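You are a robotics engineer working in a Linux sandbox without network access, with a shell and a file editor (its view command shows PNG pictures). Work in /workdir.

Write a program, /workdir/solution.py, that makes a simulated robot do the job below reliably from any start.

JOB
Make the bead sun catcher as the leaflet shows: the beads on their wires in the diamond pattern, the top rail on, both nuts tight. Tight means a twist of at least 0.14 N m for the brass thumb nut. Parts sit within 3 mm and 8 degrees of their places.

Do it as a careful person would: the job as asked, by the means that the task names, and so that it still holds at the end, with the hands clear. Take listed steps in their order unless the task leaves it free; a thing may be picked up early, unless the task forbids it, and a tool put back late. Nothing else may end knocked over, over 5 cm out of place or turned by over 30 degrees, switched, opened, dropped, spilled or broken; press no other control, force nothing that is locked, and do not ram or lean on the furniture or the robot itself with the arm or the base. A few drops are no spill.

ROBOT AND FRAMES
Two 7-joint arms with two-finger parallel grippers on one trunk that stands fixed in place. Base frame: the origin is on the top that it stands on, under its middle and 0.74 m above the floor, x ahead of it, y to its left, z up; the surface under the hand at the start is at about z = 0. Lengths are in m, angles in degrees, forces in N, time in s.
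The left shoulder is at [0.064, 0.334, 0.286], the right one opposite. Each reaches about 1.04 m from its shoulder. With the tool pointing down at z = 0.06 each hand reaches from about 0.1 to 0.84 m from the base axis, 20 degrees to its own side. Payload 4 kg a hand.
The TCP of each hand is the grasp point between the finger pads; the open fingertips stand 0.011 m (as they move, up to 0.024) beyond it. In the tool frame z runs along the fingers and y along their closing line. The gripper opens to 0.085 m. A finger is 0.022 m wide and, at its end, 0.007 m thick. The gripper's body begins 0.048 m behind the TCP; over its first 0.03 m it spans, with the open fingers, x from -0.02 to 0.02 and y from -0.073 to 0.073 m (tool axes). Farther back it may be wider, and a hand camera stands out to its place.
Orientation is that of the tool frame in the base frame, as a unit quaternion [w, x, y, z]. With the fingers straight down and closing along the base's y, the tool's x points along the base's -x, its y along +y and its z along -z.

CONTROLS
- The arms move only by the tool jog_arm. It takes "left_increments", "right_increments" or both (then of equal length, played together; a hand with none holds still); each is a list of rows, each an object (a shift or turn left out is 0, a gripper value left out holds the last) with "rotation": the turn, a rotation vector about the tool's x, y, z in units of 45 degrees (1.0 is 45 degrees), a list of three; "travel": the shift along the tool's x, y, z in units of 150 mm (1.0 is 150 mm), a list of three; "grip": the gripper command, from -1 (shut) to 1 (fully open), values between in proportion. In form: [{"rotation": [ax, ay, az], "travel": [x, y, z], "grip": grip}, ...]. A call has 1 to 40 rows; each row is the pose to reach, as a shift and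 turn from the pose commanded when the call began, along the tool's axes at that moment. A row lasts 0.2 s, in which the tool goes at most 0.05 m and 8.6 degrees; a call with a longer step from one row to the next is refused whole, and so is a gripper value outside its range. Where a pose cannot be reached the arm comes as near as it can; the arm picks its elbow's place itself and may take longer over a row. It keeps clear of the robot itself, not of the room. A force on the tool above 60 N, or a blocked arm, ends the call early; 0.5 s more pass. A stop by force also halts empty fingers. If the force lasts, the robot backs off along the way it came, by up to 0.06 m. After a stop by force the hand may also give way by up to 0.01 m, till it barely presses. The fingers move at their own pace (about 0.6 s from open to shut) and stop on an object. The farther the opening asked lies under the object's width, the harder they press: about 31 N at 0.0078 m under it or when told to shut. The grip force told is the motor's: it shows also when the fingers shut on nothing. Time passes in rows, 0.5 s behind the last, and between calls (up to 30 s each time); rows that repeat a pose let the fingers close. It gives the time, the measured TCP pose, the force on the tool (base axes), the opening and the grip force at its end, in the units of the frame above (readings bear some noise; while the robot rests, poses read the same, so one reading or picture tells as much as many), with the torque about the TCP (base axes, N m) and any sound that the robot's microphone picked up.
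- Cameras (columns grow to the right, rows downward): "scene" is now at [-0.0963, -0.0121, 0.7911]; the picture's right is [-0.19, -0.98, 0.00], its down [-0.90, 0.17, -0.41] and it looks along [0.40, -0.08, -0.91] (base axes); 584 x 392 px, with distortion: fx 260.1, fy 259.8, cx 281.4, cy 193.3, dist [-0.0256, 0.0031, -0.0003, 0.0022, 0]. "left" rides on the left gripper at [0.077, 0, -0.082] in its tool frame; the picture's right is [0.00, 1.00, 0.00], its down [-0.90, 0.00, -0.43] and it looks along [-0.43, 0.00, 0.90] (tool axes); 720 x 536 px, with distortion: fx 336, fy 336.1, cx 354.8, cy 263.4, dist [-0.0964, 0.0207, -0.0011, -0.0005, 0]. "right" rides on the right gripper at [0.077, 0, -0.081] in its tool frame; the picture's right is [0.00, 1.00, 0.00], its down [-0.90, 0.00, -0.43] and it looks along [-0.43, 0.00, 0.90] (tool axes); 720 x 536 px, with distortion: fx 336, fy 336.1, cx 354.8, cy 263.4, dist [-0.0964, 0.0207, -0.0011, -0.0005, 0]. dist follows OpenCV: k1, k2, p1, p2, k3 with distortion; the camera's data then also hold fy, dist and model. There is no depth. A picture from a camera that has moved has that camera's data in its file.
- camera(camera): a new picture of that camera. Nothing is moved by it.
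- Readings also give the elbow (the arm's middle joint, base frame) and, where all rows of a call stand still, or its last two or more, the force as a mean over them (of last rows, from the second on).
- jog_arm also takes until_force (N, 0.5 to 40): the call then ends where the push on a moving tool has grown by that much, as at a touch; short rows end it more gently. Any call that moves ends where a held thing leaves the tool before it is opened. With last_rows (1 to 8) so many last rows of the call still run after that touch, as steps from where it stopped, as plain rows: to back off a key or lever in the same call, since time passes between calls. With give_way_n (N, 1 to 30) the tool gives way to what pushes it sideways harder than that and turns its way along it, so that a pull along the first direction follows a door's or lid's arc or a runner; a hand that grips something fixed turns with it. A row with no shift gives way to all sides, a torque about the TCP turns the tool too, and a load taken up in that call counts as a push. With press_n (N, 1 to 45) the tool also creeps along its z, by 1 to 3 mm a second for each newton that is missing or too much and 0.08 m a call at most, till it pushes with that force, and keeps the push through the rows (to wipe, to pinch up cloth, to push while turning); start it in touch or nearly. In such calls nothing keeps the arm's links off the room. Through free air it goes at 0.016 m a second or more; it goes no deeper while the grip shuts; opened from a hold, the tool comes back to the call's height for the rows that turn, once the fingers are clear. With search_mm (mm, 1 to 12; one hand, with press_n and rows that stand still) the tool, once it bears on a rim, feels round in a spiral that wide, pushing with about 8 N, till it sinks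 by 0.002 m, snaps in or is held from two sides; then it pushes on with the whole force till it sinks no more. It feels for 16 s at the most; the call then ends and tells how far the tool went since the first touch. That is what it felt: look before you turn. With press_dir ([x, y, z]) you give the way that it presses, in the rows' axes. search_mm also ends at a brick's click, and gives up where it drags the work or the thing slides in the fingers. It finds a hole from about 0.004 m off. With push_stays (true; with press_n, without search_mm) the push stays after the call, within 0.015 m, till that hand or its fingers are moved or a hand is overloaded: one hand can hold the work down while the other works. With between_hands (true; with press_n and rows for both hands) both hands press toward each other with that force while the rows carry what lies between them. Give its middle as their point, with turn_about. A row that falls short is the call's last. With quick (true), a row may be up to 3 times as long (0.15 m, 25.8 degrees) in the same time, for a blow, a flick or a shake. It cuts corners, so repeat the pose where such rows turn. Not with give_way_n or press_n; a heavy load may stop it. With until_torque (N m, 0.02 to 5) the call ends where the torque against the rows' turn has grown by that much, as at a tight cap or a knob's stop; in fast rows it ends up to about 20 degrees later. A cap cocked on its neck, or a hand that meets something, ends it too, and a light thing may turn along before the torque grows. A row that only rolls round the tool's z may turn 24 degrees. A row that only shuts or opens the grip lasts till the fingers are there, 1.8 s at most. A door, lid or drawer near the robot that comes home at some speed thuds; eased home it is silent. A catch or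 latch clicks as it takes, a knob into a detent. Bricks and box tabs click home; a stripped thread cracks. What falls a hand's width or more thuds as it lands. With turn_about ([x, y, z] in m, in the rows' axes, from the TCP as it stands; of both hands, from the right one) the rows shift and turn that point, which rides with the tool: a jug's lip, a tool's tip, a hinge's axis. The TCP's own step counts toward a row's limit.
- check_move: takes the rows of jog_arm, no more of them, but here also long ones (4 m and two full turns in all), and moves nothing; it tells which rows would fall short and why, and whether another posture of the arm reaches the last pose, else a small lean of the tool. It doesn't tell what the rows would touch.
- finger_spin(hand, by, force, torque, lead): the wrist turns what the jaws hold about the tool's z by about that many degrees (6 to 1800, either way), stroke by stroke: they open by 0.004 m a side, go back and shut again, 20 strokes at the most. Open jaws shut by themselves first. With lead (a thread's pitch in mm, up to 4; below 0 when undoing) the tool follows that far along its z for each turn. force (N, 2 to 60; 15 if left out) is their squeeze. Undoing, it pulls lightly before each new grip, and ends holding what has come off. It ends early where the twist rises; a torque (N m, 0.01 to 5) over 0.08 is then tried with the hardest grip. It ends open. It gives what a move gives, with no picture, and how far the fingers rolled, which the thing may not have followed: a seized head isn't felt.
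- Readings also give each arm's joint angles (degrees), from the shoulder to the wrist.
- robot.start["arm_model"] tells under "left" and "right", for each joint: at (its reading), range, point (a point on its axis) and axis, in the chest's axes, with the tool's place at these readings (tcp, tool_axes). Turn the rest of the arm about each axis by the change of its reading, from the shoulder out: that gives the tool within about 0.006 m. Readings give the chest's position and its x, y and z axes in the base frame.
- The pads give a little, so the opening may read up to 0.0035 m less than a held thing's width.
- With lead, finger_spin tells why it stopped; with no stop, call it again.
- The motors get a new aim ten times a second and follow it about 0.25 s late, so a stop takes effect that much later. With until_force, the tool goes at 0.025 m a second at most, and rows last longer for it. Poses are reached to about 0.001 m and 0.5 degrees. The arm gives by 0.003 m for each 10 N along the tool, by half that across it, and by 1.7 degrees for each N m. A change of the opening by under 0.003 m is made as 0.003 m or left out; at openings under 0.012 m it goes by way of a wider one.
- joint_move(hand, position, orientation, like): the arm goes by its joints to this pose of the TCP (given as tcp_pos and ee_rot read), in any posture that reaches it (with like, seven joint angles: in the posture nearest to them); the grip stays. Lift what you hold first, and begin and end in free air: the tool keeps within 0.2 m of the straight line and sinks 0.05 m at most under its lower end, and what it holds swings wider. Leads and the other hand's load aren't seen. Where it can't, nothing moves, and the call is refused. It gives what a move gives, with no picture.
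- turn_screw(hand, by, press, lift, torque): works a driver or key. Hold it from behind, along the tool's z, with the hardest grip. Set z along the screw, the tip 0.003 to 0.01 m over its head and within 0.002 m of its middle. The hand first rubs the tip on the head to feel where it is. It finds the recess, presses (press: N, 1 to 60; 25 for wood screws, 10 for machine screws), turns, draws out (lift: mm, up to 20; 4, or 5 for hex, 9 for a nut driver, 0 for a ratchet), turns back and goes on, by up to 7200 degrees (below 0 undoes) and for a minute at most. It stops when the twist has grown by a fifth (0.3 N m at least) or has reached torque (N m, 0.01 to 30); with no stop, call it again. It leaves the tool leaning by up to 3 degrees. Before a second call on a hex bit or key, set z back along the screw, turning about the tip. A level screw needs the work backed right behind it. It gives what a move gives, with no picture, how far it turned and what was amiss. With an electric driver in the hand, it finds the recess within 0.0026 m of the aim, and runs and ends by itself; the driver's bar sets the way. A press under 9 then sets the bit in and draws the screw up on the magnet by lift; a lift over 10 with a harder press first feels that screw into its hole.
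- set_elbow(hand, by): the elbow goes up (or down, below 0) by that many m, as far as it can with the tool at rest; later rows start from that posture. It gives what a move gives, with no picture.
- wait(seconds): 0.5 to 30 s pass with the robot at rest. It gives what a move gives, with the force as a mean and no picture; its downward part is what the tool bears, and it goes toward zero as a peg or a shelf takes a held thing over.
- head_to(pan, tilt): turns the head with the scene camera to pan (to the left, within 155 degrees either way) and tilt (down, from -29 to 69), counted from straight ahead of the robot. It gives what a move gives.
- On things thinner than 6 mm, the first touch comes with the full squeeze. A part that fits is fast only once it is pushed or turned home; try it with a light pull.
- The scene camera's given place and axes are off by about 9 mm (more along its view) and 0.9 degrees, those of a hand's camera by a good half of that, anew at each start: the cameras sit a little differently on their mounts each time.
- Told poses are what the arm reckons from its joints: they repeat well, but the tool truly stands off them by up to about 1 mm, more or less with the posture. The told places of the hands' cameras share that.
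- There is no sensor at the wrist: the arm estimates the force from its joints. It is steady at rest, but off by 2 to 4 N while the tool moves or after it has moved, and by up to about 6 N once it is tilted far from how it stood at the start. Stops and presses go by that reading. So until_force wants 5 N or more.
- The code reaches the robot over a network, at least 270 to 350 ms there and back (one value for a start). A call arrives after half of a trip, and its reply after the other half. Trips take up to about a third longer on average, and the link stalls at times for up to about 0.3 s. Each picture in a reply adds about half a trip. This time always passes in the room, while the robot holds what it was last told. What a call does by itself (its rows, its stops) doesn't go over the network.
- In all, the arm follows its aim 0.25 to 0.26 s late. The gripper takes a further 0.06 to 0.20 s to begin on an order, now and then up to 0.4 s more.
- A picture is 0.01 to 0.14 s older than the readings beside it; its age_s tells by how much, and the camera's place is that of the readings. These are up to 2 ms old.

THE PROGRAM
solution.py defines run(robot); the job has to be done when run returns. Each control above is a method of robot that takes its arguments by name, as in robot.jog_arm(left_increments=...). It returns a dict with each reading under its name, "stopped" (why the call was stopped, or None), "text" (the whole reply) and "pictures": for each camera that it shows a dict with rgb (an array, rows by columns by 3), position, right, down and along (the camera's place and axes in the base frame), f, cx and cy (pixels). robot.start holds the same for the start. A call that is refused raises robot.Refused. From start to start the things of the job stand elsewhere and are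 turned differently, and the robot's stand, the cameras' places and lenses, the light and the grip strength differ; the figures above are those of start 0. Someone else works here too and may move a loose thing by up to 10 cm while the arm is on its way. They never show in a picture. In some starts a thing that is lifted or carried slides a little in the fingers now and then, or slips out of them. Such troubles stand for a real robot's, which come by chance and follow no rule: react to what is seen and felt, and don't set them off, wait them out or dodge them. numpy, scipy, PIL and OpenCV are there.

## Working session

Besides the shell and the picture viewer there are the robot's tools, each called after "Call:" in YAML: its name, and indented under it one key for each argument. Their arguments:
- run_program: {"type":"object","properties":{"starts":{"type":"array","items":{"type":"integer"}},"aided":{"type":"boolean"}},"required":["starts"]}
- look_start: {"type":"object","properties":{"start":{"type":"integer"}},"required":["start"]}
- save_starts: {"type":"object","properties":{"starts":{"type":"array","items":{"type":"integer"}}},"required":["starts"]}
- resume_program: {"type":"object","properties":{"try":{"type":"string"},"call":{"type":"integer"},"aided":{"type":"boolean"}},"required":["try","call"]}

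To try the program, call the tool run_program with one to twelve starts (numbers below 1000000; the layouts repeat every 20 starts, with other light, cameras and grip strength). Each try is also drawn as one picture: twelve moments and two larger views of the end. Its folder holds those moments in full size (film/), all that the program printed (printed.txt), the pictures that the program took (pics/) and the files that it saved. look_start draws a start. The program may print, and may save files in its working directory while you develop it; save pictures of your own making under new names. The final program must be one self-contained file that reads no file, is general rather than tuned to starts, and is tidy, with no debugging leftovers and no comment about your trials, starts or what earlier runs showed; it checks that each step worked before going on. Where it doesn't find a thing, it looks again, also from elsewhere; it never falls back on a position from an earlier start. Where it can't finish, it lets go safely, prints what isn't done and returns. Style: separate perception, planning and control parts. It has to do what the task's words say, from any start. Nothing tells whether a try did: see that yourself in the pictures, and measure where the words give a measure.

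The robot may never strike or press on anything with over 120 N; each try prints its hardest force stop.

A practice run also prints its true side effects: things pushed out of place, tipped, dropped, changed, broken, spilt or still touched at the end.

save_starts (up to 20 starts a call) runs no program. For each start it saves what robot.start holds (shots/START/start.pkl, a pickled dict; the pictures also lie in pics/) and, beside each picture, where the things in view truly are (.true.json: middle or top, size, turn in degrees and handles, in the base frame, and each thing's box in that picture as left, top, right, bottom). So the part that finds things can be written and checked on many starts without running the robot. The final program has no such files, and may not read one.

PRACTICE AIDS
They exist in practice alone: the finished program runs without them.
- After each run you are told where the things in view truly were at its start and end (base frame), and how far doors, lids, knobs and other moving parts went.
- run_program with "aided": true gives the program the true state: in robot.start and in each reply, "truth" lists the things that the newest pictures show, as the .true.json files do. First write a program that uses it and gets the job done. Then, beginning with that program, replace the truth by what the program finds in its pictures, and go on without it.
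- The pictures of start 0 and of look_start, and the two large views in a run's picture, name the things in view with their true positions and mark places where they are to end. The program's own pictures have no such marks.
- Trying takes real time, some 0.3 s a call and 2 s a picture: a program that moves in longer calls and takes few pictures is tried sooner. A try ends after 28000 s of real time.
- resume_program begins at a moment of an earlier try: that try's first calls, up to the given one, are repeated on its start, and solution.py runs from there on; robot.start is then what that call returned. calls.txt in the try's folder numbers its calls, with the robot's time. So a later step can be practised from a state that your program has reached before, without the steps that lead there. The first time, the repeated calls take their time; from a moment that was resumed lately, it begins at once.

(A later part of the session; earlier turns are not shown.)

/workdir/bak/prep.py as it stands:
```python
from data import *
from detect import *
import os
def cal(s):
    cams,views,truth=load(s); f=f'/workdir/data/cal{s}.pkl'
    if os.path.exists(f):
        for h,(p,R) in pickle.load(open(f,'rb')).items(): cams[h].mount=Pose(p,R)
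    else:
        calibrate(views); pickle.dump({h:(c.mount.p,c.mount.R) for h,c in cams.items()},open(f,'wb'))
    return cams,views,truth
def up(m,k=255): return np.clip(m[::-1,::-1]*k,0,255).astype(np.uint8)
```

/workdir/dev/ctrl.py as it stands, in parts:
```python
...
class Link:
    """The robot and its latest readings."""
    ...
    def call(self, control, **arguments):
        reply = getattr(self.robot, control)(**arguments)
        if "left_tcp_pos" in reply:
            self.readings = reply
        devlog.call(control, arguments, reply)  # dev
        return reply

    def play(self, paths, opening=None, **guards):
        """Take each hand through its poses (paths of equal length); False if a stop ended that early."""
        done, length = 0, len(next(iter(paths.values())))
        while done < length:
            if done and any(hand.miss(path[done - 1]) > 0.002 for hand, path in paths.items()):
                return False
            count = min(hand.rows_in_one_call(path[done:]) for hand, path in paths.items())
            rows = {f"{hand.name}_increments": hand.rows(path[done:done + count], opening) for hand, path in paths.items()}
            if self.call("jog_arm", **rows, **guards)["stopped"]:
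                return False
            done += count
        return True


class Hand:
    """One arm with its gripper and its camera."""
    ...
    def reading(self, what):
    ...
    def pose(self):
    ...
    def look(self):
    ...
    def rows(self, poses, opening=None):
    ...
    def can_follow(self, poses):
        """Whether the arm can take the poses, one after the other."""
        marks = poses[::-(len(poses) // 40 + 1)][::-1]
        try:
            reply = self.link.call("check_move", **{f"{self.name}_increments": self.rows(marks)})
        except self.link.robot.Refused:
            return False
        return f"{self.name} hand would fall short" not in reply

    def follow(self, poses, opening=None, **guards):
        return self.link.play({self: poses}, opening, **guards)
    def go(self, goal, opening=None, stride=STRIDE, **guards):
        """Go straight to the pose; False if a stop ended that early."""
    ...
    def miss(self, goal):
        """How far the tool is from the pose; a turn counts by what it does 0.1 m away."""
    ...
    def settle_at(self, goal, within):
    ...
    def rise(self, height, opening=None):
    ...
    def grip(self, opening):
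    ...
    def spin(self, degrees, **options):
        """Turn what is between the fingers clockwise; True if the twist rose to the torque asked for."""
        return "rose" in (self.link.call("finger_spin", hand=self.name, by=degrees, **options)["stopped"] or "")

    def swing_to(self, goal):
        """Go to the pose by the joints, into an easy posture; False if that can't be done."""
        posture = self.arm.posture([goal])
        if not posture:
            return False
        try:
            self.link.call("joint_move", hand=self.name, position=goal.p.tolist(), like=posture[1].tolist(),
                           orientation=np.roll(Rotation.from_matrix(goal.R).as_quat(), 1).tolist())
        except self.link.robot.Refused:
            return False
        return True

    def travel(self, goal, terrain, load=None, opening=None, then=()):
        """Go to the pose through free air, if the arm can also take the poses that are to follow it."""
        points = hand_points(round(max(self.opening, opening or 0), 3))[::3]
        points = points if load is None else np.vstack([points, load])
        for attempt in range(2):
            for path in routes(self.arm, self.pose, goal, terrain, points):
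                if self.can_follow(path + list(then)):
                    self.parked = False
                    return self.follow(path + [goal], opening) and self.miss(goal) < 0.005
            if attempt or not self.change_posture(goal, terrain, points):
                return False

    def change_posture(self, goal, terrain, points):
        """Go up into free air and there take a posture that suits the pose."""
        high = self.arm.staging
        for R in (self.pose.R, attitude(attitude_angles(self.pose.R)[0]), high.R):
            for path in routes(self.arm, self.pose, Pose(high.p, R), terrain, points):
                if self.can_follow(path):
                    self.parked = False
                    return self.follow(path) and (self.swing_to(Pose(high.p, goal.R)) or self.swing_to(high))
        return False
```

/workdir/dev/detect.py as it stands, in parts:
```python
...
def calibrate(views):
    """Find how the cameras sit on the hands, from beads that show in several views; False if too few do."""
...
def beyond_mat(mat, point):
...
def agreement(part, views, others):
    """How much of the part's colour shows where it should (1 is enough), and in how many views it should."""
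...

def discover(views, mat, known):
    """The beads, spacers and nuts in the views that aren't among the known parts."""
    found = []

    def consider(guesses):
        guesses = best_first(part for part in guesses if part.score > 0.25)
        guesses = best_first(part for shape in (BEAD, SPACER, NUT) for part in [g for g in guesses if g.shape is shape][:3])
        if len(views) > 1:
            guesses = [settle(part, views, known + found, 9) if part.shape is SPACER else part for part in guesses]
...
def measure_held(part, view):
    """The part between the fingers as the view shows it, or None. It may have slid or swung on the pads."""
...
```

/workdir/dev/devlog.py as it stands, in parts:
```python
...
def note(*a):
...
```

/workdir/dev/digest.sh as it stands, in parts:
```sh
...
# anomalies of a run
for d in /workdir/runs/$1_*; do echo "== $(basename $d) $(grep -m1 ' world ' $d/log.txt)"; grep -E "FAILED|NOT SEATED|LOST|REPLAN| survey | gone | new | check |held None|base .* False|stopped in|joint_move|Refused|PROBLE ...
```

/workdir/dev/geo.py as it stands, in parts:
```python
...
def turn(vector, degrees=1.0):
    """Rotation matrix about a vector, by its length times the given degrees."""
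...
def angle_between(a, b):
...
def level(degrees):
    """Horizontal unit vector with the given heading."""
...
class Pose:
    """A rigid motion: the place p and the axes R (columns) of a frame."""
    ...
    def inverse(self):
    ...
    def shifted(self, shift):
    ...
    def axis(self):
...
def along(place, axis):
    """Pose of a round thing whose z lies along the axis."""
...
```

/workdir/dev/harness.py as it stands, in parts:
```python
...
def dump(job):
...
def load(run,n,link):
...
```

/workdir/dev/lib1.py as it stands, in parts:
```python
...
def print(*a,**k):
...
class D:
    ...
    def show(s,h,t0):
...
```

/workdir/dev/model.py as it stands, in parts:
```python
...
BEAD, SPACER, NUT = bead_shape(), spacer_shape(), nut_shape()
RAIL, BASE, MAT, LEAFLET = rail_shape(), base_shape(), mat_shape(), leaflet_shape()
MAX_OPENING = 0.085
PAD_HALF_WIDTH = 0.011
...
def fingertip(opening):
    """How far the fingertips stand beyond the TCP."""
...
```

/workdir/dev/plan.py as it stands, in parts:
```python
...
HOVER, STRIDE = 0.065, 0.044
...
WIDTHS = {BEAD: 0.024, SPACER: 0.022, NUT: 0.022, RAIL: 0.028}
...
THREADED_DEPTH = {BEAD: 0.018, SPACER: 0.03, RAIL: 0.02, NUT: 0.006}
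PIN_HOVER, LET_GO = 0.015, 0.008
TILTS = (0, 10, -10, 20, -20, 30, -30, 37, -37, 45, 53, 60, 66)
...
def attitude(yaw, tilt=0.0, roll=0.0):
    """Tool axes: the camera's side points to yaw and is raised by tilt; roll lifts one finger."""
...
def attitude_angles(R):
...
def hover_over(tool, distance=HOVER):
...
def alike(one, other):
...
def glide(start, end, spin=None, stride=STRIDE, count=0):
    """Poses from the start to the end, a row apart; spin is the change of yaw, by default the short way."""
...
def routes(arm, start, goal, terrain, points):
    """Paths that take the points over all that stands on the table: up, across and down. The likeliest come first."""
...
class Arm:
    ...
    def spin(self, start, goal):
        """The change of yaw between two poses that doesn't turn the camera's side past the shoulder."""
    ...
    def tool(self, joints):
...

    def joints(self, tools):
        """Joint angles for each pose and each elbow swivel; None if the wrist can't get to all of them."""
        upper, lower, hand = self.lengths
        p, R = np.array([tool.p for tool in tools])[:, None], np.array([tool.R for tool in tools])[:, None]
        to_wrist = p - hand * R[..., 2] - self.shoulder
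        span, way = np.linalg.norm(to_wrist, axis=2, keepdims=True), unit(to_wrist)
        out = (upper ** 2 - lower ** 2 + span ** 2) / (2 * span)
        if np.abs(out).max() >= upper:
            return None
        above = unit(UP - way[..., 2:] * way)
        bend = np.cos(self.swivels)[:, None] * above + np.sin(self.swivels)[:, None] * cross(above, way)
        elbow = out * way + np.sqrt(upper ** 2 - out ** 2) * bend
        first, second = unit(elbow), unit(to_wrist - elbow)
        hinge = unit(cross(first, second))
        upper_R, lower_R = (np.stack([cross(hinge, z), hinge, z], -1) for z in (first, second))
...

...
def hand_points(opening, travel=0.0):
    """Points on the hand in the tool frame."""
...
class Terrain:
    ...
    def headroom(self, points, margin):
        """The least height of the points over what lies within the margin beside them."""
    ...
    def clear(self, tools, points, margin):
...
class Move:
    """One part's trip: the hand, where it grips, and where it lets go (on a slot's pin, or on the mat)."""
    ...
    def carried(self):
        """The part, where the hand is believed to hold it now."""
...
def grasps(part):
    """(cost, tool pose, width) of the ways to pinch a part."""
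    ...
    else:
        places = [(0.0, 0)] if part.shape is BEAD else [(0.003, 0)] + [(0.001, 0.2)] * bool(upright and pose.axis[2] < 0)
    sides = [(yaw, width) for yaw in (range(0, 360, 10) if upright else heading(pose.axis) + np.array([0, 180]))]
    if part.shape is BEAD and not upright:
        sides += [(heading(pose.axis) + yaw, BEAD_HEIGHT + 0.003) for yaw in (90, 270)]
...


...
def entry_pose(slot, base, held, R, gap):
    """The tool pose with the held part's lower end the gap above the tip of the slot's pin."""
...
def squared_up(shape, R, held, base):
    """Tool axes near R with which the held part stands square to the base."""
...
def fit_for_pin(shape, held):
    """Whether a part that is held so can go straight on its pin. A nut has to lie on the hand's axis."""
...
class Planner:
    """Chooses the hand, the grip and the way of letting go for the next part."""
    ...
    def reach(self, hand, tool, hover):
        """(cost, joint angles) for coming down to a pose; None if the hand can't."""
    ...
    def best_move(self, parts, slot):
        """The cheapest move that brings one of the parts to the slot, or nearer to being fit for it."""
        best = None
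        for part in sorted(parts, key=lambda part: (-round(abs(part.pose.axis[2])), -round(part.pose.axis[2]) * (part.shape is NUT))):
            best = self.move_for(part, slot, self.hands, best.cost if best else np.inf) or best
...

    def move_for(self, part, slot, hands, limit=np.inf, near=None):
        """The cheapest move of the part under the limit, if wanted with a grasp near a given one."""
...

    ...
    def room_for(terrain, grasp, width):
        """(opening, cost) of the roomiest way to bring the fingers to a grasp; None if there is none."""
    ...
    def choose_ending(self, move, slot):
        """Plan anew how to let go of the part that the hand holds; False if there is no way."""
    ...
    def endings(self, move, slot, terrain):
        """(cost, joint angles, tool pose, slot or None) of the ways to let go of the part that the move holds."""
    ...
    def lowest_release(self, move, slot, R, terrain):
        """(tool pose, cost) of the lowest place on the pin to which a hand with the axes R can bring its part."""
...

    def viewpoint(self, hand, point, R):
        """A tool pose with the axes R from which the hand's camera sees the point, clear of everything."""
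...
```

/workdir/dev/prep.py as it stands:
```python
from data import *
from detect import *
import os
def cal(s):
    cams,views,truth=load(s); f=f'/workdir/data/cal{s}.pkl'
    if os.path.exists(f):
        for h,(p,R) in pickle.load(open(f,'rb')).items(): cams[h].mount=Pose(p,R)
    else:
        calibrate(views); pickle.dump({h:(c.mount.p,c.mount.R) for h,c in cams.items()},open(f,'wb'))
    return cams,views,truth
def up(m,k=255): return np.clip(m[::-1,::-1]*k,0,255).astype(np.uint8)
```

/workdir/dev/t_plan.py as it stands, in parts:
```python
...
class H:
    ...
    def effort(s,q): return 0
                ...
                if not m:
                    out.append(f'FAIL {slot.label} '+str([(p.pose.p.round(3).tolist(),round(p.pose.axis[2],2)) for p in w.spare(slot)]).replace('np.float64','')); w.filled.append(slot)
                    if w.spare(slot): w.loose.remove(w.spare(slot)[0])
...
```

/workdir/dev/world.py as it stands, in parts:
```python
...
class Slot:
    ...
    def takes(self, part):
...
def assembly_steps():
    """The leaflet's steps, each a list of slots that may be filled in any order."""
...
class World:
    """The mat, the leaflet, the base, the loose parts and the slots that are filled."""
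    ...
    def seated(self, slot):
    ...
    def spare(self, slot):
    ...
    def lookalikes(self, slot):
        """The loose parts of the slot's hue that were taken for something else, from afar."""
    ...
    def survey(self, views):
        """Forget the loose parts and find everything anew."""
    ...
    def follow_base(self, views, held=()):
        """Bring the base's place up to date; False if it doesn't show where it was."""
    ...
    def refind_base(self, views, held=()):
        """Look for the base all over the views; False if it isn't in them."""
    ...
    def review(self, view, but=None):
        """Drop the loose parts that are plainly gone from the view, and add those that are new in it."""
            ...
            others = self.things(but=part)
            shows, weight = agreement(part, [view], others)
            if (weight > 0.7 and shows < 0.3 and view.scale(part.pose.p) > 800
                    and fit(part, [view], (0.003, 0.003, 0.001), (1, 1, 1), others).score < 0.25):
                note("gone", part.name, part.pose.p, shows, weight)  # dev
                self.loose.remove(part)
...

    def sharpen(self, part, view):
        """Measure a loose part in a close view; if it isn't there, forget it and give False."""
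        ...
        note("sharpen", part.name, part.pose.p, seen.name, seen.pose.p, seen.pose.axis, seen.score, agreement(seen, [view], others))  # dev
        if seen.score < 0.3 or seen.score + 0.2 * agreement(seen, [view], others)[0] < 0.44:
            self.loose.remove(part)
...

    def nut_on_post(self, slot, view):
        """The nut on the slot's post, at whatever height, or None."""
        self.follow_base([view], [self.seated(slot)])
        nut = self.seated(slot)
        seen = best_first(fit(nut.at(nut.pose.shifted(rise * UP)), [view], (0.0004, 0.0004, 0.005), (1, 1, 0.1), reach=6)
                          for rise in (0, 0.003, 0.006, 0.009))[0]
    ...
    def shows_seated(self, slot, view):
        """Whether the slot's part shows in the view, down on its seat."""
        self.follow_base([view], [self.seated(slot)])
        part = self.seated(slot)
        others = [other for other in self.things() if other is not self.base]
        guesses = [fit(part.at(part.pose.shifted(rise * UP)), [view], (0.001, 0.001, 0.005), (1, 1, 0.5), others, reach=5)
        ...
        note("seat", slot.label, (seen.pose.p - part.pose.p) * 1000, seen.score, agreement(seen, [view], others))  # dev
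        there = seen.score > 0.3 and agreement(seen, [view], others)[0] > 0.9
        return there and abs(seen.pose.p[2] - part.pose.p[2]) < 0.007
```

```bash
cd /workdir/dev; python - <<'E'
def sub(f,a,b):
    s=open(f).read(); assert s.count(a)==1,(f,a[:60],s.count(a)); open(f,'w').write(s.replace(a,b))
sub('detect.py','''def discover(views''','''def shows(part, view, others):
    """Whether a fitted part's edges and its colour together tell that it is there."""
    return part.score > 0.26 and part.score + 0.2 * agreement(part, [view], others)[0] > 0.44


def discover(views''')
sub('world.py','''        if seen.score < 0.3 or seen.score + 0.2 * agreement(seen, [view], others)[0] < 0.44:''','''        if not shows(seen, view, others):''')
sub('world.py','''        there = seen.score > 0.3 and agreement(seen, [view], others)[0] > 0.9
        return there and abs(''','''        return shows(seen, view, others) and abs(''')
sub('world.py','''        self.follow_base([view], [self.seated(slot)])
        part = self.seated(slot)
''','''        part = self.seated(slot)
''')
sub('world.py','''            shows, weight = agreement(part, [view], others)
            if (weight > 0.7 and shows < 0.3''','''            colour, weight = agreement(part, [view], others)
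            if (weight > 0.7 and colour < 0.3''')
sub('world.py','part.pose.p, shows, weight)','part.pose.p, colour, weight)')

# ---- plan
sub('plan.py','''    def viewpoint(self, hand, point, R):''','''    def best_drag(self, parts):
        """A move in which shut fingers press on one of the parts and drag it to where there is more room."""
        for part in parts:
            terrain, skin = self.terrain(but=part), part.pose(part.shape.skin)
            off_middle = np.linalg.norm((skin - part.pose.p)[:, :2], axis=1)
            top = np.r_[part.pose.p[:2], skin[off_middle < 0.009, 2].max()]
            for margin, distance, yaw in itertools.product((0.02, 0.012, 0.007), (0.025, 0.04, 0.06), range(0, 360, 20)):
                shift = distance * level(yaw)
                passable = all(terrain.headroom(skin + share * shift, 0) > -0.003 for share in (0.25, 0.5, 0.75, 1))
                if passable and terrain.headroom(skin[off_middle < 0.04] + shift, margin) > -0.003:
                    move = self.press_on(part, top, shift, terrain)
                    if move:
                        return move
        return None

    def press_on(self, part, top, shift, terrain):
        for tilt in (0, 15, -15, 30):
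            options = []
            for hand, yaw in itertools.product(self.hands, range(0, 360, 30)):
                R = attitude(yaw, tilt)
                press = Pose(top - R @ [-PAD_HALF_WIDTH * np.sign(tilt), 0, fingertip(SHUT)], R)
                path = [hover_over(press), hover_over(press, 0.03), press, press.shifted(shift / 2), press.shifted(shift)]
                posture = self.reach(hand, press, path[0])
                if posture and terrain.clear(path, hand_points(SHUT), 0.003):
                    move = Move(hand, part, press, 0, SHUT)
                    move.release, move.cost = path[-1], posture[0] + hand.effort(posture[1])
                    options.append(move)
            if options:
                return min(options, key=lambda move: move.cost)
        return None

    def viewpoint(self, hand, point, R):''')
sub('plan.py','PIN_HOVER, LET_GO = 0.015, 0.008','PIN_HOVER, LET_GO, SHUT = 0.015, 0.008, 0.0')
sub('plan.py','''        best = None
        for part in sorted(parts''','''        parts = [part for part in parts if beyond_mat(self.world.mat, part.pose.p) < 0.08] or parts
        best = None
        for part in sorted(parts''')
sub('plan.py','''    def joints(self, tools):''','''    def eased(self, joints):
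        """The tool's axes once the wrist's joints have come away from their ends."""
        wrist = np.clip(joints[4:], self.limits[4:, 0] + 25, self.limits[4:, 1] - 25)
        return self.tool(np.r_[joints[:4], wrist]).R

    def joints(self, tools):''')

# ---- ctrl
sub('ctrl.py','''        reply = getattr(self.robot, control)(**arguments)
''','''        """The control's reply; None if the call is refused."""
        try:
            reply = getattr(self.robot, control)(**arguments)
        except self.robot.Refused:
            note("Refused", control, __import__("sys").exc_info()[1])  # dev
            return None
''')
sub('ctrl.py','''            if self.call("jog_arm", **rows, **guards)["stopped"]:
''','''            reply = self.call("jog_arm", **rows, **guards)
            if not reply or reply["stopped"]:
''')
sub('ctrl.py','''        try:
            reply = self.link.call("check_move", **{f"{self.name}_increments": self.rows(marks)})
        except self.link.robot.Refused:
            return False
        return f"{self.name} hand would fall short" not in reply
''','''        reply = self.link.call("check_move", **{f"{self.name}_increments": self.rows(marks)})
        return bool(reply) and f"{self.name} hand would fall short" not in reply
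''')
sub('ctrl.py','''        return "rose" in (self.link.call("finger_spin", hand=self.name, by=degrees, **options)["stopped"] or "")
''','''        reply = self.link.call("finger_spin", hand=self.name, by=degrees, **options)
        return bool(reply) and "rose" in (reply["stopped"] or "")

    def drag(self, shift):
        """Come down on what is just under the fingertips and take it along."""
        self.go(self.pose.shifted(-0.018 * UP), stride=0.002, until_force=5)
        self.go(self.pose.shifted(shift), stride=0.004, press_n=8, press_dir=(-self.pose.R[2]).tolist())
''')
s=open('ctrl.py').read(); a=s.index('    def swing_to')
s=s[:a]+'''    def swing_to(self, goal):
        """Go to the pose by the joints, into an easy posture; False if that can't be done."""
        posture = self.arm.posture([goal])
        orientation = np.roll(Rotation.from_matrix(goal.R).as_quat(), 1).tolist()
        return bool(posture and self.link.call("joint_move", hand=self.name, position=goal.p.tolist(),
                                               orientation=orientation, like=posture[1].tolist()))

    def hull(self, opening=None, load=None):
        """Points on the hand and on what it holds, in the tool frame."""
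        points = hand_points(round(max(self.opening, opening or 0), 3))[::3]
        return points if load is None else np.vstack([points, load])

    def travel(self, goal, terrain, load=None, opening=None, visit=None):
        """Go to the pose through free air, if from there the arm can also visit another pose and get away upward."""
        points = self.hull(opening, load)
        away = goal.shifted(np.clip(0.22 - goal.p[2], 0, 0.07) * UP)
        onward = (glide(goal, visit) if visit else []) + [goal, away]
        for attempt in range(2):
            for path in routes(self.arm, self.pose, goal, terrain, points):
                if self.can_follow(path + onward):
                    self.parked = False
                    return self.follow(path + [goal], opening) and self.miss(goal) < 0.005
            if attempt or not self.change_posture(goal, terrain, points):
                return False

    def change_posture(self, goal, terrain, points):
        """Go up into free air and there take a posture that suits the pose."""
        high = self.arm.staging
        self.parked = False
        for _ in range(3):
            for R in (self.pose.R, attitude(attitude_angles(self.pose.R)[0]), high.R):
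                for path in routes(self.arm, self.pose, Pose(high.p, R), terrain, points):
                    if self.can_follow(path):
                        return self.follow(path) and (self.swing_to(Pose(high.p, goal.R)) or self.swing_to(high))
            self.ease_wrist(terrain, points)
        return False

    def ease_wrist(self, terrain, points):
        """Get out of a corner of the arm's range: go up as far as it goes, and turn away from the joints' ends."""
        self.rise(0.04)
        path = glide(self.pose, Pose(self.pose.p + 0.02 * UP, self.arm.eased(self.reading("joint angles"))))
        note("EASE", terrain.clear(path, points, 0.004))  # dev
        if terrain.clear(path, points, 0.004):
            self.follow(path)
'''
open('ctrl.py','w').write(s)
E
cat > job.py <<'E'
from ctrl import *  # dev
import harness  # dev

# ======================================================================================
# The job
# ======================================================================================

# where the hands look from: x, y (to the hand's own side), z, yaw (inward), tilt
SURVEYS = (((0.36, 0.35, 0.22, 90, 0), (0.40, 0.20, 0.24, 0, 0), (0.30, 0.15, 0.21, 0, -15),
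            (0.33, 0.20, 0.22, 90, 15), (0.32, 0.15, 0.22, 180, 0)),
           ((0.40, 0.40, 0.19, 45, 0), (0.40, 0.27, 0.19, -20, 0), (0.41, 0.14, 0.20, -10, -10),
            (0.27, 0.14, 0.19, 10, 0), (0.33, 0.24, 0.19, 100, 20), (0.40, 0.22, 0.20, 150, -15)))
# tries (m; toward the camera's side, and across) when a part doesn't find its pin
NUDGES = ((0, 0), (0, 0), (-0.0015, 0), (0.0015, 0), (0, 0.0015), (0, -0.0015), (-0.003, 0), (0.003, 0))
SEATED_TWIST, TIGHT_TWIST, FIRM_TWIST = 0.07, 0.17, 0.22
THREAD_PITCH_MM = 1.25


class Job:
    def __init__(self, robot):
        self.link = Link(robot)
        self.hands = [Hand(self.link, name) for name in ("left", "right")]
        self.steps = assembly_steps()
        self.surveys = 0
        self.world = self.planner = None
        self.tight = []

    # ---- looking around

    def together(self, x, y, z, yaw, tilt):
        """Take the open hands to poses that mirror each other."""
        goals = {hand: Pose([x, hand.arm.side * y, z], attitude(-hand.arm.side * yaw, tilt)) for hand in self.hands}
        count = max(len(glide(hand.pose, goal)) for hand, goal in goals.items())
        self.link.play({hand: glide(hand.pose, goal, count=count) + [goal] for hand, goal in goals.items()}, MAX_OPENING)

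    def tour(self):
        """Views of the whole table; each tour looks from other places than the one before."""
        views = []
        for station in SURVEYS[self.surveys % len(SURVEYS)]:
            self.together(*station)
            views += [hand.look() for hand in self.hands]
        self.surveys += 1
        return views

    def first_look(self):
        """Calibrate the cameras and find the kit; False if its base doesn't show."""
        self.together(0.42, 0.22, 0.3, 180, 0)
        views = []
        for _ in SURVEYS:
            for hand in self.hands:
                hand.go(Pose(hand.arm.staging.p, hand.pose.R))
                hand.swing_to(hand.arm.staging)
            views += self.tour()
            world = calibrate(views) and World(views)
            if world and world.base.score > 0.36:
                self.world, self.planner = world, Planner(world, self.hands)
                note("world", world.base.pose.p, world.base.score, [sum(p.shape is k for p in world.loose) for k in (BEAD, SPACER, NUT, RAIL)])  # dev
                for p in world.loose: note("   ", p.name, p.pose.p, p.pose.axis[2], p.score)  # dev
                return True
        return False

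    def look_again(self):
        for hand in sorted(self.hands, key=lambda hand: hand.parked):
            hand.change_posture(hand.arm.staging, self.planner.terrain(), hand.hull())
        self.world.survey(self.tour())
        self.planner.failed.clear()
        note("survey", [sum(p.shape is k for p in self.world.loose) for k in (BEAD, SPACER, NUT, RAIL)])  # dev
        for p in self.world.loose: note("   ", p.name, p.pose.p, p.pose.axis[2], p.score)  # dev

    def look_over(self, hand, point, yaws=(90, 45, 135, 0)):
        """Look down on a place from high enough to see what lies around it."""
        for yaw in yaws:
            goal = Pose([np.clip(point[0], 0.25, 0.42), point[1], 0.19], attitude(-hand.arm.side * yaw))
            if hand.arm.posture([goal]) and hand.travel(goal, self.planner.terrain(), opening=0.05):
                break
        return hand.look()

    def look_closely(self, hand, point):
        """Look at the place that the hand has just risen from."""
        if abs(hand.pose.axis[2]) < 0.9:
            hand.travel(self.planner.viewpoint(hand, point, hand.pose.R), self.planner.terrain())
        return hand.look()

    def find_base_again(self, move):
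        """Look from higher up for a base that isn't where it was."""
        hand = move.hand
        hand.rise(max(0, 0.24 - hand.pose.p[2]))
        for offset in (0, 0.07, -0.07):
            hand.go(Pose([0.34, self.world.base.pose.p[1] + offset, 0.27], attitude(attitude_angles(hand.pose.R)[0])))
            if self.world.refind_base([hand.look()], [move.carried()]):
                return

    def make_way(self, hand=None):
        """Park all hands but this one."""
        for other in self.hands:
            if other is not hand and not other.parked:
                other.parked = other.travel(other.arm.parking, self.planner.terrain())

    # ---- taking a part up

    def approach(self, move):
        """Go over the move's part and measure it from there; False if it isn't there or can't be reached."""
        hand = move.hand
        self.make_way(hand)
        if not hand.travel(hover_over(move.grasp), self.planner.terrain(), opening=move.opening, visit=move.grasp):
            self.planner.failed.append((hand, move.grasp))
            return False
        view = hand.look()
        there = self.world.sharpen(move.part, view)
        self.world.review(view, but=move.part)
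        return there

    def pick(self, move):
        """Take up the move's part from where the hand hovers; False if the fingers don't get it."""
        hand, hover = move.hand, hover_over(move.grasp)
        hand.go(hover_over(move.grasp, 0.04), move.opening)
        if hand.go(move.grasp, until_force=8) and hand.settle_at(move.grasp, 0.0013):
            hand.grip(SHUT)
            if -0.0065 < hand.opening - move.width < 0.004:
                move.held = hand.pose.inverse() @ move.part.pose
                move.held.p[1] = 0
                self.world.loose.remove(move.part)
                hand.go(hover, stride=0.02)
                return True
            hand.grip(move.opening)
        note("PICK FAILED", hand.miss(move.grasp))  # dev
        hand.go(hover, stride=0.02)
        self.planner.failed.append((hand, move.grasp))
        self.find_part_again(move.part, hand.look())
        return False

    def find_part_again(self, part, view):
        self.world.sharpen(part, view)
        self.world.review(view, but=part)

    def drag_clear(self, move):
        """Drag a part that can't be gripped where it lies."""
        hand, part, before = move.hand, move.part, move.part.pose.p
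        note("DRAG", part.name, before, hand.name, attitude_angles(move.grasp.R), move.release.p - move.grasp.p)  # dev
        if self.approach(move):
            hand.go(move.grasp.shifted(part.pose.p - before + 0.012 * UP), until_force=8)
            hand.drag(move.release.p - move.grasp.p)
            part.pose = part.pose.shifted((hand.pose.p - move.grasp.p) * [1, 1, 0])
            hand.rise(HOVER)
            self.find_part_again(part, self.look_over(hand, part.pose.p))

    # ---- letting go of it

    def carry(self, move, hover):
        if move.hand.travel(hover, self.planner.terrain(), move.held(move.part.shape.skin), visit=move.release):
            return True
        if move.hand.gripping:
            self.planner.failed.append((move.hand, move.release))
        return False

    def aim(self, move):
        """Measure the held part and the base in one view and correct the move; False if it has to be planned anew."""
        hand, world, planned = move.hand, self.world, move.release
        view = hand.look()
        seen = measure_held(move.carried(), view)
        note("held", seen and ((hand.pose.inverse()(seen.pose.p) - move.held.p) * 1000, angle_between(seen.pose.axis, move.carried().pose.axis), seen.score))  # dev
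        if seen:
            move.held = hand.pose.inverse() @ seen.pose
        if not world.follow_base([view], [move.carried()]):
            self.find_base_again(move)
            return False
        R = squared_up(move.part.shape, planned.R, move.held, world.base.pose)
        lowest = self.planner.lowest_release(move, move.slot, R, self.planner.terrain())
        if not (lowest and fit_for_pin(move.part.shape, move.held) and alike(planned, lowest[0])):
            return False
        move.release = lowest[0]
        return True

    def lower_on_pin(self, move, nudge):
        """Lower the held part over its pin, feeling for a touch; False if it didn't go on."""
        hand = move.hand
        shift = turn(UP, attitude_angles(move.release.R)[0]) @ [*nudge, 0]
        entry = entry_pose(move.slot, self.world.base.pose, move.held, move.release.R, 0.004).shifted(shift)
        release = move.release.shifted(shift)
        hand.go(entry)
        hand.settle_at(entry, 0.0009)
        inside = entry.shifted(-min(0.01, entry.p[2] - release.p[2]) * UP)
        hand.follow(glide(hand.pose, inside, stride=0.0018) + glide(inside, release, stride=0.02), until_force=6)
        sunk = entry.p[2] - hand.pose.p[2] - 0.004
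        note("lowered", sunk, hand.pose.p[2] - release.p[2])  # dev
        return sunk > THREADED_DEPTH[move.part.shape] - 0.0045

    def put_on_pin(self, move):
        """Thread the held part on its pin and let go of it; False if it didn't come to that."""
        hand, slot = move.hand, move.slot
        aside = 0.03 * move.release.R[:, 1] * (slot.shape is RAIL)
        hover = entry_pose(slot, self.world.base.pose, move.held, move.release.R, PIN_HOVER).shifted(aside)
        if not self.carry(move, hover):
            return False
        for nudge in NUDGES:
            if not (hand.gripping and self.aim(move)):
                return False
            if self.lower_on_pin(move, nudge) or not hand.gripping:
                break
            hand.rise(hover.p[2] - hand.pose.p[2])
            hand.go(hover)
        else:
            self.planner.failed.append((hand, move.release))
            return False
        if slot.shape is NUT:
            self.screw_down(hand, slot)
        else:
            hand.grip(move.width + LET_GO)
        hand.rise(max(hover.p[2] - hand.pose.p[2], 0.02))
        self.check_seat(hand, slot)
        return True

    def check_seat(self, hand, slot):
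        """See whether the slot's part sits in its place, if need be from several sides."""
        world = self.world
        for yaws in (None, (90, 45, 135), (0, 180, 45)):
            part = world.seated(slot)
            view = self.look_over(hand, part.pose.p, yaws) if yaws else self.look_closely(hand, part.pose.p)
            base_seen = world.follow_base([view], [part]) or yaws and world.refind_base([view])
            if base_seen and world.shows_seated(slot, view):
                world.filled.append(slot)
                return
        note("NOT SEATED", slot.label)  # dev
        world.review(view)

    def put_down(self, move):
        """Set the held part on the mat; False if it didn't come to that."""
        hand, part, held = move.hand, move.part, move.held
        if not self.carry(move, move.release.shifted(HOVER * UP)):
            return False
        seen = measure_held(move.carried(), hand.look())
        if seen:
            move.held = hand.pose.inverse() @ seen.pose
            note("held", (move.held.p - held.p) * 1000, angle_between(held.axis, move.held.axis), seen.score)  # dev
            if angle_between(held.axis, move.held.axis) > 8 or np.linalg.norm(held.p - move.held.p) > 0.004:
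                return False
        hand.go(move.release.shifted(0.012 * UP))
        hand.go(move.release, stride=0.002, until_force=6)
        part.pose, part.close_looks = move.carried().pose, 0
        hand.grip(move.width + 0.012)
        hand.rise(HOVER)
        self.world.loose.append(part)
        self.find_part_again(part, self.look_closely(hand, part.pose.p))
        return True

    def put_back(self, move):
        """Return the held part to where it was, or else lower it onto whatever is below."""
        hand = move.hand
        back = hand.travel(hover_over(move.grasp), self.planner.terrain(), move.held(move.part.shape.skin))
        hand.go(move.grasp if back else hand.pose.shifted(-hand.pose.p[2] * UP), until_force=6)
        hand.grip(move.opening)
        hand.rise(HOVER)
        self.planner.failed.append((hand, move.grasp))

    def screw_down(self, hand, slot):
        """Spin the nut down its post and tighten it. One that binds on the way is undone by a turn."""
        unseen = 0
        for _ in range(10):
            stiff = hand.spin(1080, torque=SEATED_TWIST, lead=THREAD_PITCH_MM)
            height = self.regrip_nut(hand, slot)
            note("spun", stiff, height)  # dev
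            unseen += height is None
            if stiff and height is not None and height > 0.004:
                hand.spin(-360, lead=-THREAD_PITCH_MM)
            elif stiff or unseen > 3:
                break
        if stiff and any(hand.spin(200, torque=TIGHT_TWIST, force=60) for _ in range(3)):
            self.tight.append(slot)
            hand.spin(120, torque=FIRM_TWIST, force=60)
        if hand.gripping:
            hand.grip(WIDTHS[NUT] + LET_GO)

    def regrip_nut(self, hand, slot):
        """Centre the open fingers on the nut. Gives how far it still is above its seat, or None if it doesn't show."""
        nut = self.world.nut_on_post(slot, hand.look())
        if not nut:
            return None
        height = nut.pose.p[2] - self.world.seated(slot).pose.p[2]
        tips = nut.pose.p[2] - np.clip(height, 0, 0.003) - 0.004
        hand.go(Pose([*nut.pose.p[:2], tips + fingertip(WIDTHS[NUT])], attitude(attitude_angles(hand.pose.R)[0])))
        return height

    # ---- the leaflet's steps

    def carry_out(self, move, slot):
        """Take the move's part to its slot, or to the mat if it has to be gripped anew."""
        hand, part = move.hand, move.part
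        note("MOVE", slot.label, hand.name, part.pose.p, attitude_angles(move.grasp.R), attitude_angles(move.release.R), bool(move.slot), move.cost)  # dev
        if not (self.approach(move) and slot.takes(part)):
            return
        move = self.planner.revised(move, slot)
        if not move: note("REVISE failed")  # dev
        if not (move and self.pick(move)):
            return
        for attempt in range(8):
            if not hand.gripping or attempt and not self.planner.choose_ending(move, slot if attempt < 5 else None):
                break
            if attempt: note("REPLAN", attitude_angles(move.release.R), bool(move.slot))  # dev
            if self.put_on_pin(move) if move.slot else self.put_down(move):
                return
        note("PUT BACK" if hand.gripping else "LOST", hand.pose.p)  # dev
        if hand.gripping:
            self.put_back(move)
        if np.linalg.norm((hand.pose.p - self.world.seated(slot).pose.p)[:2]) < 0.05:
            self.check_seat(hand, slot)
        else:
            self.world.review(self.look_over(hand, hand.pose.p))

    def fill_one(self, slots):
        """Work on the first slot for which a part can be gripped; False if there is none."""
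        for slot in slots:
            move = self.planner.best_move(self.world.spare(slot), slot)
            if move:
                self.carry_out(move, slot)
                return True
        return False

    def inspect_one(self, slots):
        """Have a close look at a part that may have been taken for the wrong thing; False if there is none."""
        move = self.planner.best_move([part for slot in slots for part in self.world.lookalikes(slot)], None)
        if move:
            note("INSPECT", move.part.name, move.part.pose.p)  # dev
            self.approach(move)
        return bool(move)

    def drag_one(self, slots):
        move = self.planner.best_drag({part for slot in slots for part in self.world.spare(slot)})
        if move:
            self.drag_clear(move)
        return bool(move)

    def do_step(self, slots):
        """Fill the slots of one step; False if that can't be done."""
        last_survey, drags = self.surveys + 4, 0
        for _ in range(16 + 4 * len(slots)):
            harness.dump(self)  # dev
            waiting = [slot for slot in slots if slot not in self.world.filled]
            if not waiting or self.fill_one(waiting) or self.inspect_one(waiting):
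                if waiting:
                    continue
                break
            if drags < 2 and self.drag_one(waiting):
                drags += 1
            elif self.surveys < last_survey:
                self.look_again()
                drags = 0
            else:
                break
        return all(slot in self.world.filled for slot in slots)

    def work(self):
        """Do the leaflet's steps in their order, as far as they go."""
        for step in self.steps:
            if not self.do_step(step):
                break
        self.make_way()

    def undone(self):
        filled = self.world.filled if self.world else []
        missing = [f"{slot.label} is not on" for step in self.steps for slot in step if slot not in filled]
        return missing + [f"{slot.label} is not tight" for slot in filled if slot.shape is NUT and slot not in self.tight]


def run(robot):
    job = Job(robot)
    if job.first_look():
        job.work()
    else:
        print("The kit's base was not found.")
    undone = job.undone()
    print("Not done: " + "; ".join(undone) + "." if undone else "The sun catcher is made and both nuts are tight.")
E
python - <<'E'
def sub(f,a,b):
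    s=open(f).read(); assert s.count(a)==1,(f,a[:60],s.count(a)); open(f,'w').write(s.replace(a,b))
sub('/workdir/dev/job.py','''            if not waiting or self.fill_one(waiting) or self.inspect_one(waiting):
                if waiting:
                    continue
                break
''','''            if not waiting:
                break
            if self.fill_one(waiting) or self.inspect_one(waiting):
                continue
''')
sub('/workdir/dev/plan.py','''    def move_for(self, part, slot, hands, limit=np.inf, near=None):''','''    def revised(self, move, slot):
        """The move fitted to a new measurement of its part; None if another grasp is now far better."""
        near = self.move_for(move.part, slot, [move.hand], near=move.grasp)
        if near and near.cost > 2 and move.part.close_looks < 3 and self.move_for(move.part, slot, self.hands, near.cost - 2):
            return None
        return near

    def move_for(self, part, slot, hands, limit=np.inf, near=None):''')
E
cat > build.py <<'E'
import re,sys
D='/workdir/dev/'
out='''"""Builds the bead sun catcher.

Perception fits models of the kit's parts to the pictures of the hands' cameras. Planning picks the
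hand, the grip and the way of letting go that keep the fingers clear of everything. Control plays the
moves and feels for touches. The job follows the leaflet's steps and checks each part before the next.
"""
'''
for k,f in enumerate('geo model percep detect world plan ctrl job'.split()):
    lines=[l for l in open(D+f+'.py').read().split('\n') if not l.rstrip().endswith('# dev')]
    out+=('' if k==0 else '\n\n')+'\n'.join(lines).strip('\n')+'\n'
out=re.sub(r'\n{4,}','\n\n\n',out)
open(sys.argv[1] if len(sys.argv)>1 else '/workdir/solution.py','w').write(out)
print(len(out.split('\n')),'lines; longest',max(map(len,out.split('\n'))))
E
cat > stub.sh <<'E'
#!/bin/bash
# freeze the dev code and make solution.py a logging stub on it
rm -rf /workdir/frozen; mkdir /workdir/frozen; cp /workdir/dev/{geo,model,percep,detect,world,plan,ctrl,job,devlog,harness}.py /workdir/frozen
cat > /workdir/solution.py <<'F'
import sys; sys.path.insert(0,'/workdir/frozen')
from job import *
F
E
chmod +x stub.sh; python build.py /tmp/sol.py; python -c "import pyflakes" 2>&1; cd /tmp; python -c "import sol; print(sol.run)"; cd /workdir/dev; rm -f ../data/world*.pkl; time python t_plan.py "range(0,20,2)" > /tmp/p0.txt & python t_plan.py "range(1,20,2)" > /tmp/p1.txt; wait; cat /tmp/p0.txt /tmp/p1.txt | sort -n | cut -c1-330
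```

```text
2032 lines; longest 134
Traceback (most recent call last):
  File "<string>", line 1, in <module>
    import pyflakes
ModuleNotFoundError: No module named 'pyflakes'
<function run at 0x7feb5a2d20c0>
0 [17, 2, 2, 1] 11s/1 spacer(0.45,-0.09,65)l t10>-55 c4.5 | rail(0.09,-0.01,0)l t0>0 c2.5
1 [17, 2, 2, 1] 11s/1 nut(0.48,-0.18,92)r t-20>60MAT c7.8
2 [16, 2, 3, 1] 11s/1 FAIL yellow bead of row 2, wire 3 [] | red(0.16,0.19,76)l t37>-39 c2.6 | red(0.49,0.11,95)r t37>-48 c3.3 | white(0.14,-0.30,0)r t-37>-37 c2.3
3 [17, 2, 2, 1] 12s/3 red(0.16,0.16,94)l t-37>49 c3.3 | FAIL nut 2 [([0.41, 0.36, 0.008], (-1.0))]
4 [17, 2, 2, 1] 9s/1 white(0.40,0.34,89)l t60>-29 c2.8 | white(0.49,0.29,90)l t30>-60 c4.3 | blue(0.17,0.32,91)l t45>-46 c3.5
5 [17, 2, 2, 1] 10s/1 yellow(0.50,-0.07,89)l t0>1MAT c10.2 | yellow(0.28,-0.09,90)l t-37>53 c4.0 | red(0.41,0.24,88)l t60>-28 c2.8 | red(0.19,0.24,90)l t45>-45 c3.5 | spacer(0.50,0.11,64)r t60>-56 c4.7
6 [17, 2, 2, 1] 9s/1 white(0.14,-0.29,0)l t-20>-20 c2.3 | white(0.17,0.20,88)r t37>-55 c5.9 | white(0.48,-0.26,76)l t53>-51 c5.7 | FAIL top rail [([0.17, -0.022, 0.006], (1.0))] | nut(0.45,0.33,62)l t20>-42MAT c6.3
7 [17, 2, 2, 1] 9s/1 red(0.29,-0.33,92)r t60>-28 c2.7 | spacer(0.30,0.37,91)l t45>-46 c3.4 | nut(0.22,0.33,0)r t0>-0 c3.9
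8 [17, 2, 2, 1] 9s/1 white(0.31,-0.32,92)r t60>-28 c2.7 | nut(0.48,-0.23,90)r t-20>58MAT c7.7
9 [17, 2, 2, 1] 7s/1 red(0.44,-0.42,89)r t60>-31 c2.8 | white(0.41,0.24,89)l t53>-36 c2.8 | spacer(0.51,0.16,90)r t45>-45 c3.6 | rail(0.16,-0.14,0)l t0>0 c2.9
10 [17, 2, 2, 1] 8s/1 white(0.45,-0.22,105)r t-37>38 c2.3 | nut(0.27,0.29,0)r t0>0 c2.3
11 [17, 2, 2, 1] 9s/1 
12 [17, 2, 2, 1] 9s/1 spacer(0.50,0.01,82)l t37>-61 c4.0
13 [17, 2, 2, 1] 9s/1 red(0.18,0.32,79)l t45>-34 c3.8 | spacer(0.50,-0.18,50)r t0>-50 c2.7
14 [17, 2, 2, 1] 9s/1 white(0.21,0.33,103)l t66>-37 c6.3
15 [17, 2, 2, 1] 9s/1 red(0.36,-0.23,76)r t-37>39 c2.6 | blue(0.51,0.31,88)l t-10>0MAT c12.2 | blue(0.39,0.30,88)l t-37>51 c3.4 | spacer(0.27,0.48,90)l t53>-37 c3.6 | nut(0.49,0.33,92)l t10>8MAT c10.5 | nut(0.39,0.30,90)l t-20>58MAT c7.8
16 [17, 2, 2, 1] 7s/1 blue(0.16,0.31,77)l t60>-17 c2.4 | spacer(0.17,0.41,89)l t60>-29 c2.9
17 [17, 2, 2, 1] 8s/1 blue(0.46,0.24,102)l t60>-42 c3.6 | spacer(0.51,-0.21,56)r t0>-56 c3.2
18 [17, 2, 2, 1] 9s/1 
19 [17, 2, 2, 1] 9s/1 nut(0.29,0.43,0)l t-20>-20MAT c6.6
real	7m5.763s
user	6m55.398s
sys	0m2.743s
```

```bash
cd /workdir/dev; cat > /tmp/m.py <<'E'
import sys; sys.path.insert(0,'/workdir/dev')
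from t_plan import *
s=3
w=world(s); S=pickle.load(open(f'/workdir/shots/{s}/start.pkl','rb')); hands=[H(n,S) for n in('left','right')]; P=Planner(w,hands)
st=assembly_steps(); nut=[p for p in w.loose if p.shape is NUT and p.pose.axis[2]<0][0]
w.loose=[p for p in w.loose if p.colour in('green','orange') or p is nut]; w.filled=[x for t in st[:-1] for x in t]
T=P.terrain(but=nut); seen={}
print(w.mat.pose.inverse()(nut.pose.p))
for cost,g,width in grasps(nut):
    room=P.room_for(T,g,width)
    if room and P.reach(hands[0],g,hover_over(g)):
        m=Move(hands[0],nut,g,width,room[0]); key=(round(attitude_angles(g.R)[1]),tuple((m.held.p*1000).round(1)))
        if key not in seen:
            e=P.endings(m,st[-1][0],T); seen[key]=1; print(key,round(cost,2),room,len(e),[round(x[0],1) for x in e[:1]])
E
python /tmp/m.py | sed 's/np.float64//g'
```

```text
[ 0.3543 -0.0801 -0.002 ]
(0, ((-0.0), (0.0), (18.8))) 0.5 (0.036, 0) 0 []
(-20, ((6.2), (0.0), (19.8))) 1.51 (0.036, 0) 0 []
(-30, ((6.0), (0.0), (19.9))) 1.65 (0.036, 0) 0 []
(20, ((-6.2), (-0.0), (19.8))) 1.51 (0.036, 0) 0 []
(30, ((-6.0), (-0.0), (19.9))) 1.65 (0.036, 0) 0 []
```

```bash
cd /workdir/dev; python - <<'E'
def sub(f,a,b):
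    s=open(f).read(); assert s.count(a)==1,(f,a[:60],s.count(a)); open(f,'w').write(s.replace(a,b))
sub('plan.py','''    else:
        places = [(0.0, 0)] if part.shape is BEAD else [(0.003, 0)] + [(0.001, 0.2)] * bool(upright and pose.axis[2] < 0)
''','''    elif part.shape is NUT:
        places = [(0.001, 0), (-0.001, 0.4)] if upright and pose.axis[2] < 0 else [(0.003, 0)]
    else:
        places = [(0.0, 0)]
''')
E
python /tmp/m.py | sed 's/np.float64//g'; python t_plan.py "[3]"; cat > /tmp/m2.py <<'E'
import sys; sys.path.insert(0,'/workdir/dev')
from t_plan import *
for s in (6,2,15):
  w=world(s); S=pickle.load(open(f'/workdir/shots/{s}/start.pkl','rb')); hands=[H(n,S) for n in('left','right')]; P=Planner(w,hands)
  for part in w.loose[:1]+[p for p in w.loose if abs(p.pose.axis[2])<0.9 or p.pose.p[0]<0.17]:
    t=time.time(); m=P.best_drag([part]); print(s,part.name,part.pose.p,m and (m.hand.name,attitude_angles(m.grasp.R).round(),(m.release.p-m.grasp.p).round(3),m.grasp.p.round(3)),'%.1fs'%(time.time()-t))
E
python /tmp/m2.py
```

```text
[ 0.3543 -0.0801 -0.002 ]
(0, ((-0.0), (0.0), (18.8))) 0.3 (0.036, 0) 0 []
(-20, ((6.2), (0.0), (19.8))) 1.31 (0.036, 0) 0 []
(-30, ((6.0), (0.0), (19.9))) 1.45 (0.036, 0) 0 []
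(20, ((-6.2), (-0.0), (19.8))) 1.31 (0.036, 0) 0 []
(30, ((-6.0), (-0.0), (19.9))) 1.45 (0.036, 0) 0 []
(0, ((0.0), (-0.0), (18.3))) 0.4 (0.036, 0) 0 []
(0, ((0.0), (-0.0), (20.8))) 0.7 (0.036, 0) 0 []
(10, ((-0.2), (-0.0), (20.7))) 0.73 (0.036, 0) 0 []
(-10, ((0.2), (-0.0), (20.7))) 0.73 (0.036, 0) 0 []
(-20, ((3.3), (-0.0), (20.7))) 1.01 (0.036, 0) 13 [(12.6)]
(-20, ((6.8), (-0.0), (21.7))) 1.71 (0.036, 0) 0 []
(-30, ((7.0), (-0.0), (21.6))) 1.85 (0.036, 0) 0 []
(-37, ((7.1), (-0.0), (21.6))) 1.98 (0.036, 0) 18 [(13.1)]
(20, ((-3.3), (0.0), (20.7))) 1.01 (0.036, 0) 0 []
(20, ((-6.8), (0.0), (21.7))) 1.71 (0.036, 0) 0 []
(30, ((-7.0), (0.0), (21.6))) 1.85 (0.036, 0) 0 []
(37, ((-7.1), (0.0), (21.6))) 1.98 (0.036, 0) 16 [(12.3)]
(45, ((-7.2), (0.0), (21.5))) 2.16 (0.036, 0) 21 [(11.9)]
(53, ((-7.3), (0.0), (21.4))) 2.38 (0.036, 0) 19 [(11.4)]
(60, ((-7.4), (0.0), (21.3))) 2.6 (0.031, 0.8) 22 [(10.9)]
3 [17, 2, 2, 1] 14s/3 red(0.16,0.16,94)l t-37>49 c3.3 | nut(0.41,0.36,180)l t-20>58MAT c14.0 | nut(0.42,0.26,102)l t-20>-8MAT c10.6 | nut(0.39,0.21,90)l t-20>58MAT c7.6
6 rail [ 0.1701 -0.0215  0.006 ] ('left', array([0., 0., 0.]), array([-0.019,  0.016,  0.   ]), array([ 0.17 , -0.022,  0.036])) 0.2s
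6 blue bead [ 0.142  -0.2039  0.011 ] ('left', array([0., 0., 0.]), array([0.013, 0.022, 0.   ]), array([ 0.142, -0.204,  0.046])) 0.1s
6 nut [0.4526 0.3331 0.0101] ('left', array([0., 0., 0.]), array([0.019, 0.016, 0.   ]), array([0.453, 0.333, 0.047])) 0.1s
6 white bead [ 0.1407 -0.2942  0.011 ] None 1.9s
6 white bead [0.1692 0.1973 0.012 ] ('right', array([0., 0., 0.]), array([-0.012,  0.022,  0.   ]), array([0.169, 0.197, 0.048])) 0.1s
6 white bead [ 0.484  -0.2649  0.0121] ('right', array([90.,  0.,  0.]), array([0.025, 0.   , 0.   ]), array([ 0.484, -0.265,  0.048])) 0.1s
2 rail [ 0.1403 -0.0119  0.006 ] ('left', array([0., 0., 0.]), array([0.004, 0.025, 0.   ]), array([ 0.14 , -0.012,  0.036])) 0.1s
2 rail [ 0.1403 -0.0119  0.006 ] ('left', array([0., 0., 0.]), array([0.004, 0.025, 0.   ]), array([ 0.14 , -0.012,  0.036])) 0.1s
2 red bead [0.4878 0.1115 0.0119] ('left', array([60.,  0.,  0.]), array([ 0.007, -0.039,  0.   ]), array([0.488, 0.112, 0.048])) 0.2s
2 red bead [0.1564 0.1897 0.0121] ('right', array([0., 0., 0.]), array([-0.004,  0.025,  0.   ]), array([0.156, 0.19 , 0.048])) 0.1s
2 blue bead [ 0.1358 -0.3265  0.011 ] None 0.8s
2 white bead [ 0.1438 -0.2986  0.011 ] None 1.2s
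15 rail [0.24   0.1073 0.0225] ('right', array([0., 0., 0.]), array([-0.012,  0.022,  0.   ]), array([0.24 , 0.107, 0.053])) 0.2s
15 red bead [ 0.3583 -0.2276  0.0121] ('right', array([0., 0., 0.]), array([-0.023, -0.009,  0.   ]), array([ 0.358, -0.228,  0.048])) 0.1s
15 red bead [0.1388 0.1649 0.011 ] ('right', array([0., 0., 0.]), array([0.019, 0.016, 0.   ]), array([0.139, 0.165, 0.046])) 0.1s
15 blue bead [0.512  0.3057 0.012 ] ('left', array([60.,  0.,  0.]), array([-0.007, -0.039,  0.   ]), array([0.512, 0.306, 0.048])) 0.1s
15 nut [0.4932 0.3295 0.0111] ('left', array([30.,  0.,  0.]), array([0.013, 0.022, 0.   ]), array([0.493, 0.329, 0.046])) 0.1s
15 spacer [0.2665 0.4754 0.0109] ('left', array([0., 0., 0.]), array([0.025, 0.   , 0.   ]), array([0.266, 0.475, 0.046])) 0.1s
15 white bead [ 0.1654 -0.2171  0.011 ] ('left', array([0., 0., 0.]), array([-0.012,  0.022,  0.   ]), array([ 0.165, -0.217,  0.046])) 0.1s
15 white bead [0.1449 0.0514 0.011 ] ('right', array([0., 0., 0.]), array([0.013, 0.022, 0.   ]), array([0.145, 0.051, 0.046])) 0.2s
```

```bash
cd /workdir
cat > dev/digest.sh <<'E'
#!/bin/bash
# anomalies of a run
for d in /workdir/runs/$1_*; do echo "== $(basename $d) $(grep -m1 ' world ' $d/log.txt) end $(tail -1 $d/log.txt | cut -d' ' -f1) checks $(grep -c ' check ' $d/log.txt) swings $(grep -c joint_move $d/log.txt)"; grep -E "FAILED|failed|NOT SEATED|LOST|PUT BACK|REPLAN|DRAG|INSPECT|EASE| survey | gone | new |held None|base .* False|stopped in|out of reach|Refused|spun .* None" $d/log.txt | sed -E 's/stopped in row [0-9]+ \((left|right) hand\)//; s/; the commanded.*//; s/J \([^)]*\)//; s/the force on the tool changed by as much as was asked/touch/' | awk '$1>25' | grep -vE "until_force': 6\} \[[^ ]+ [^ ]+ 0.0[3-6].*touch" | cut -c1-${2:-150}; done
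E
dev/stub.sh
```

```text
(no output)
```

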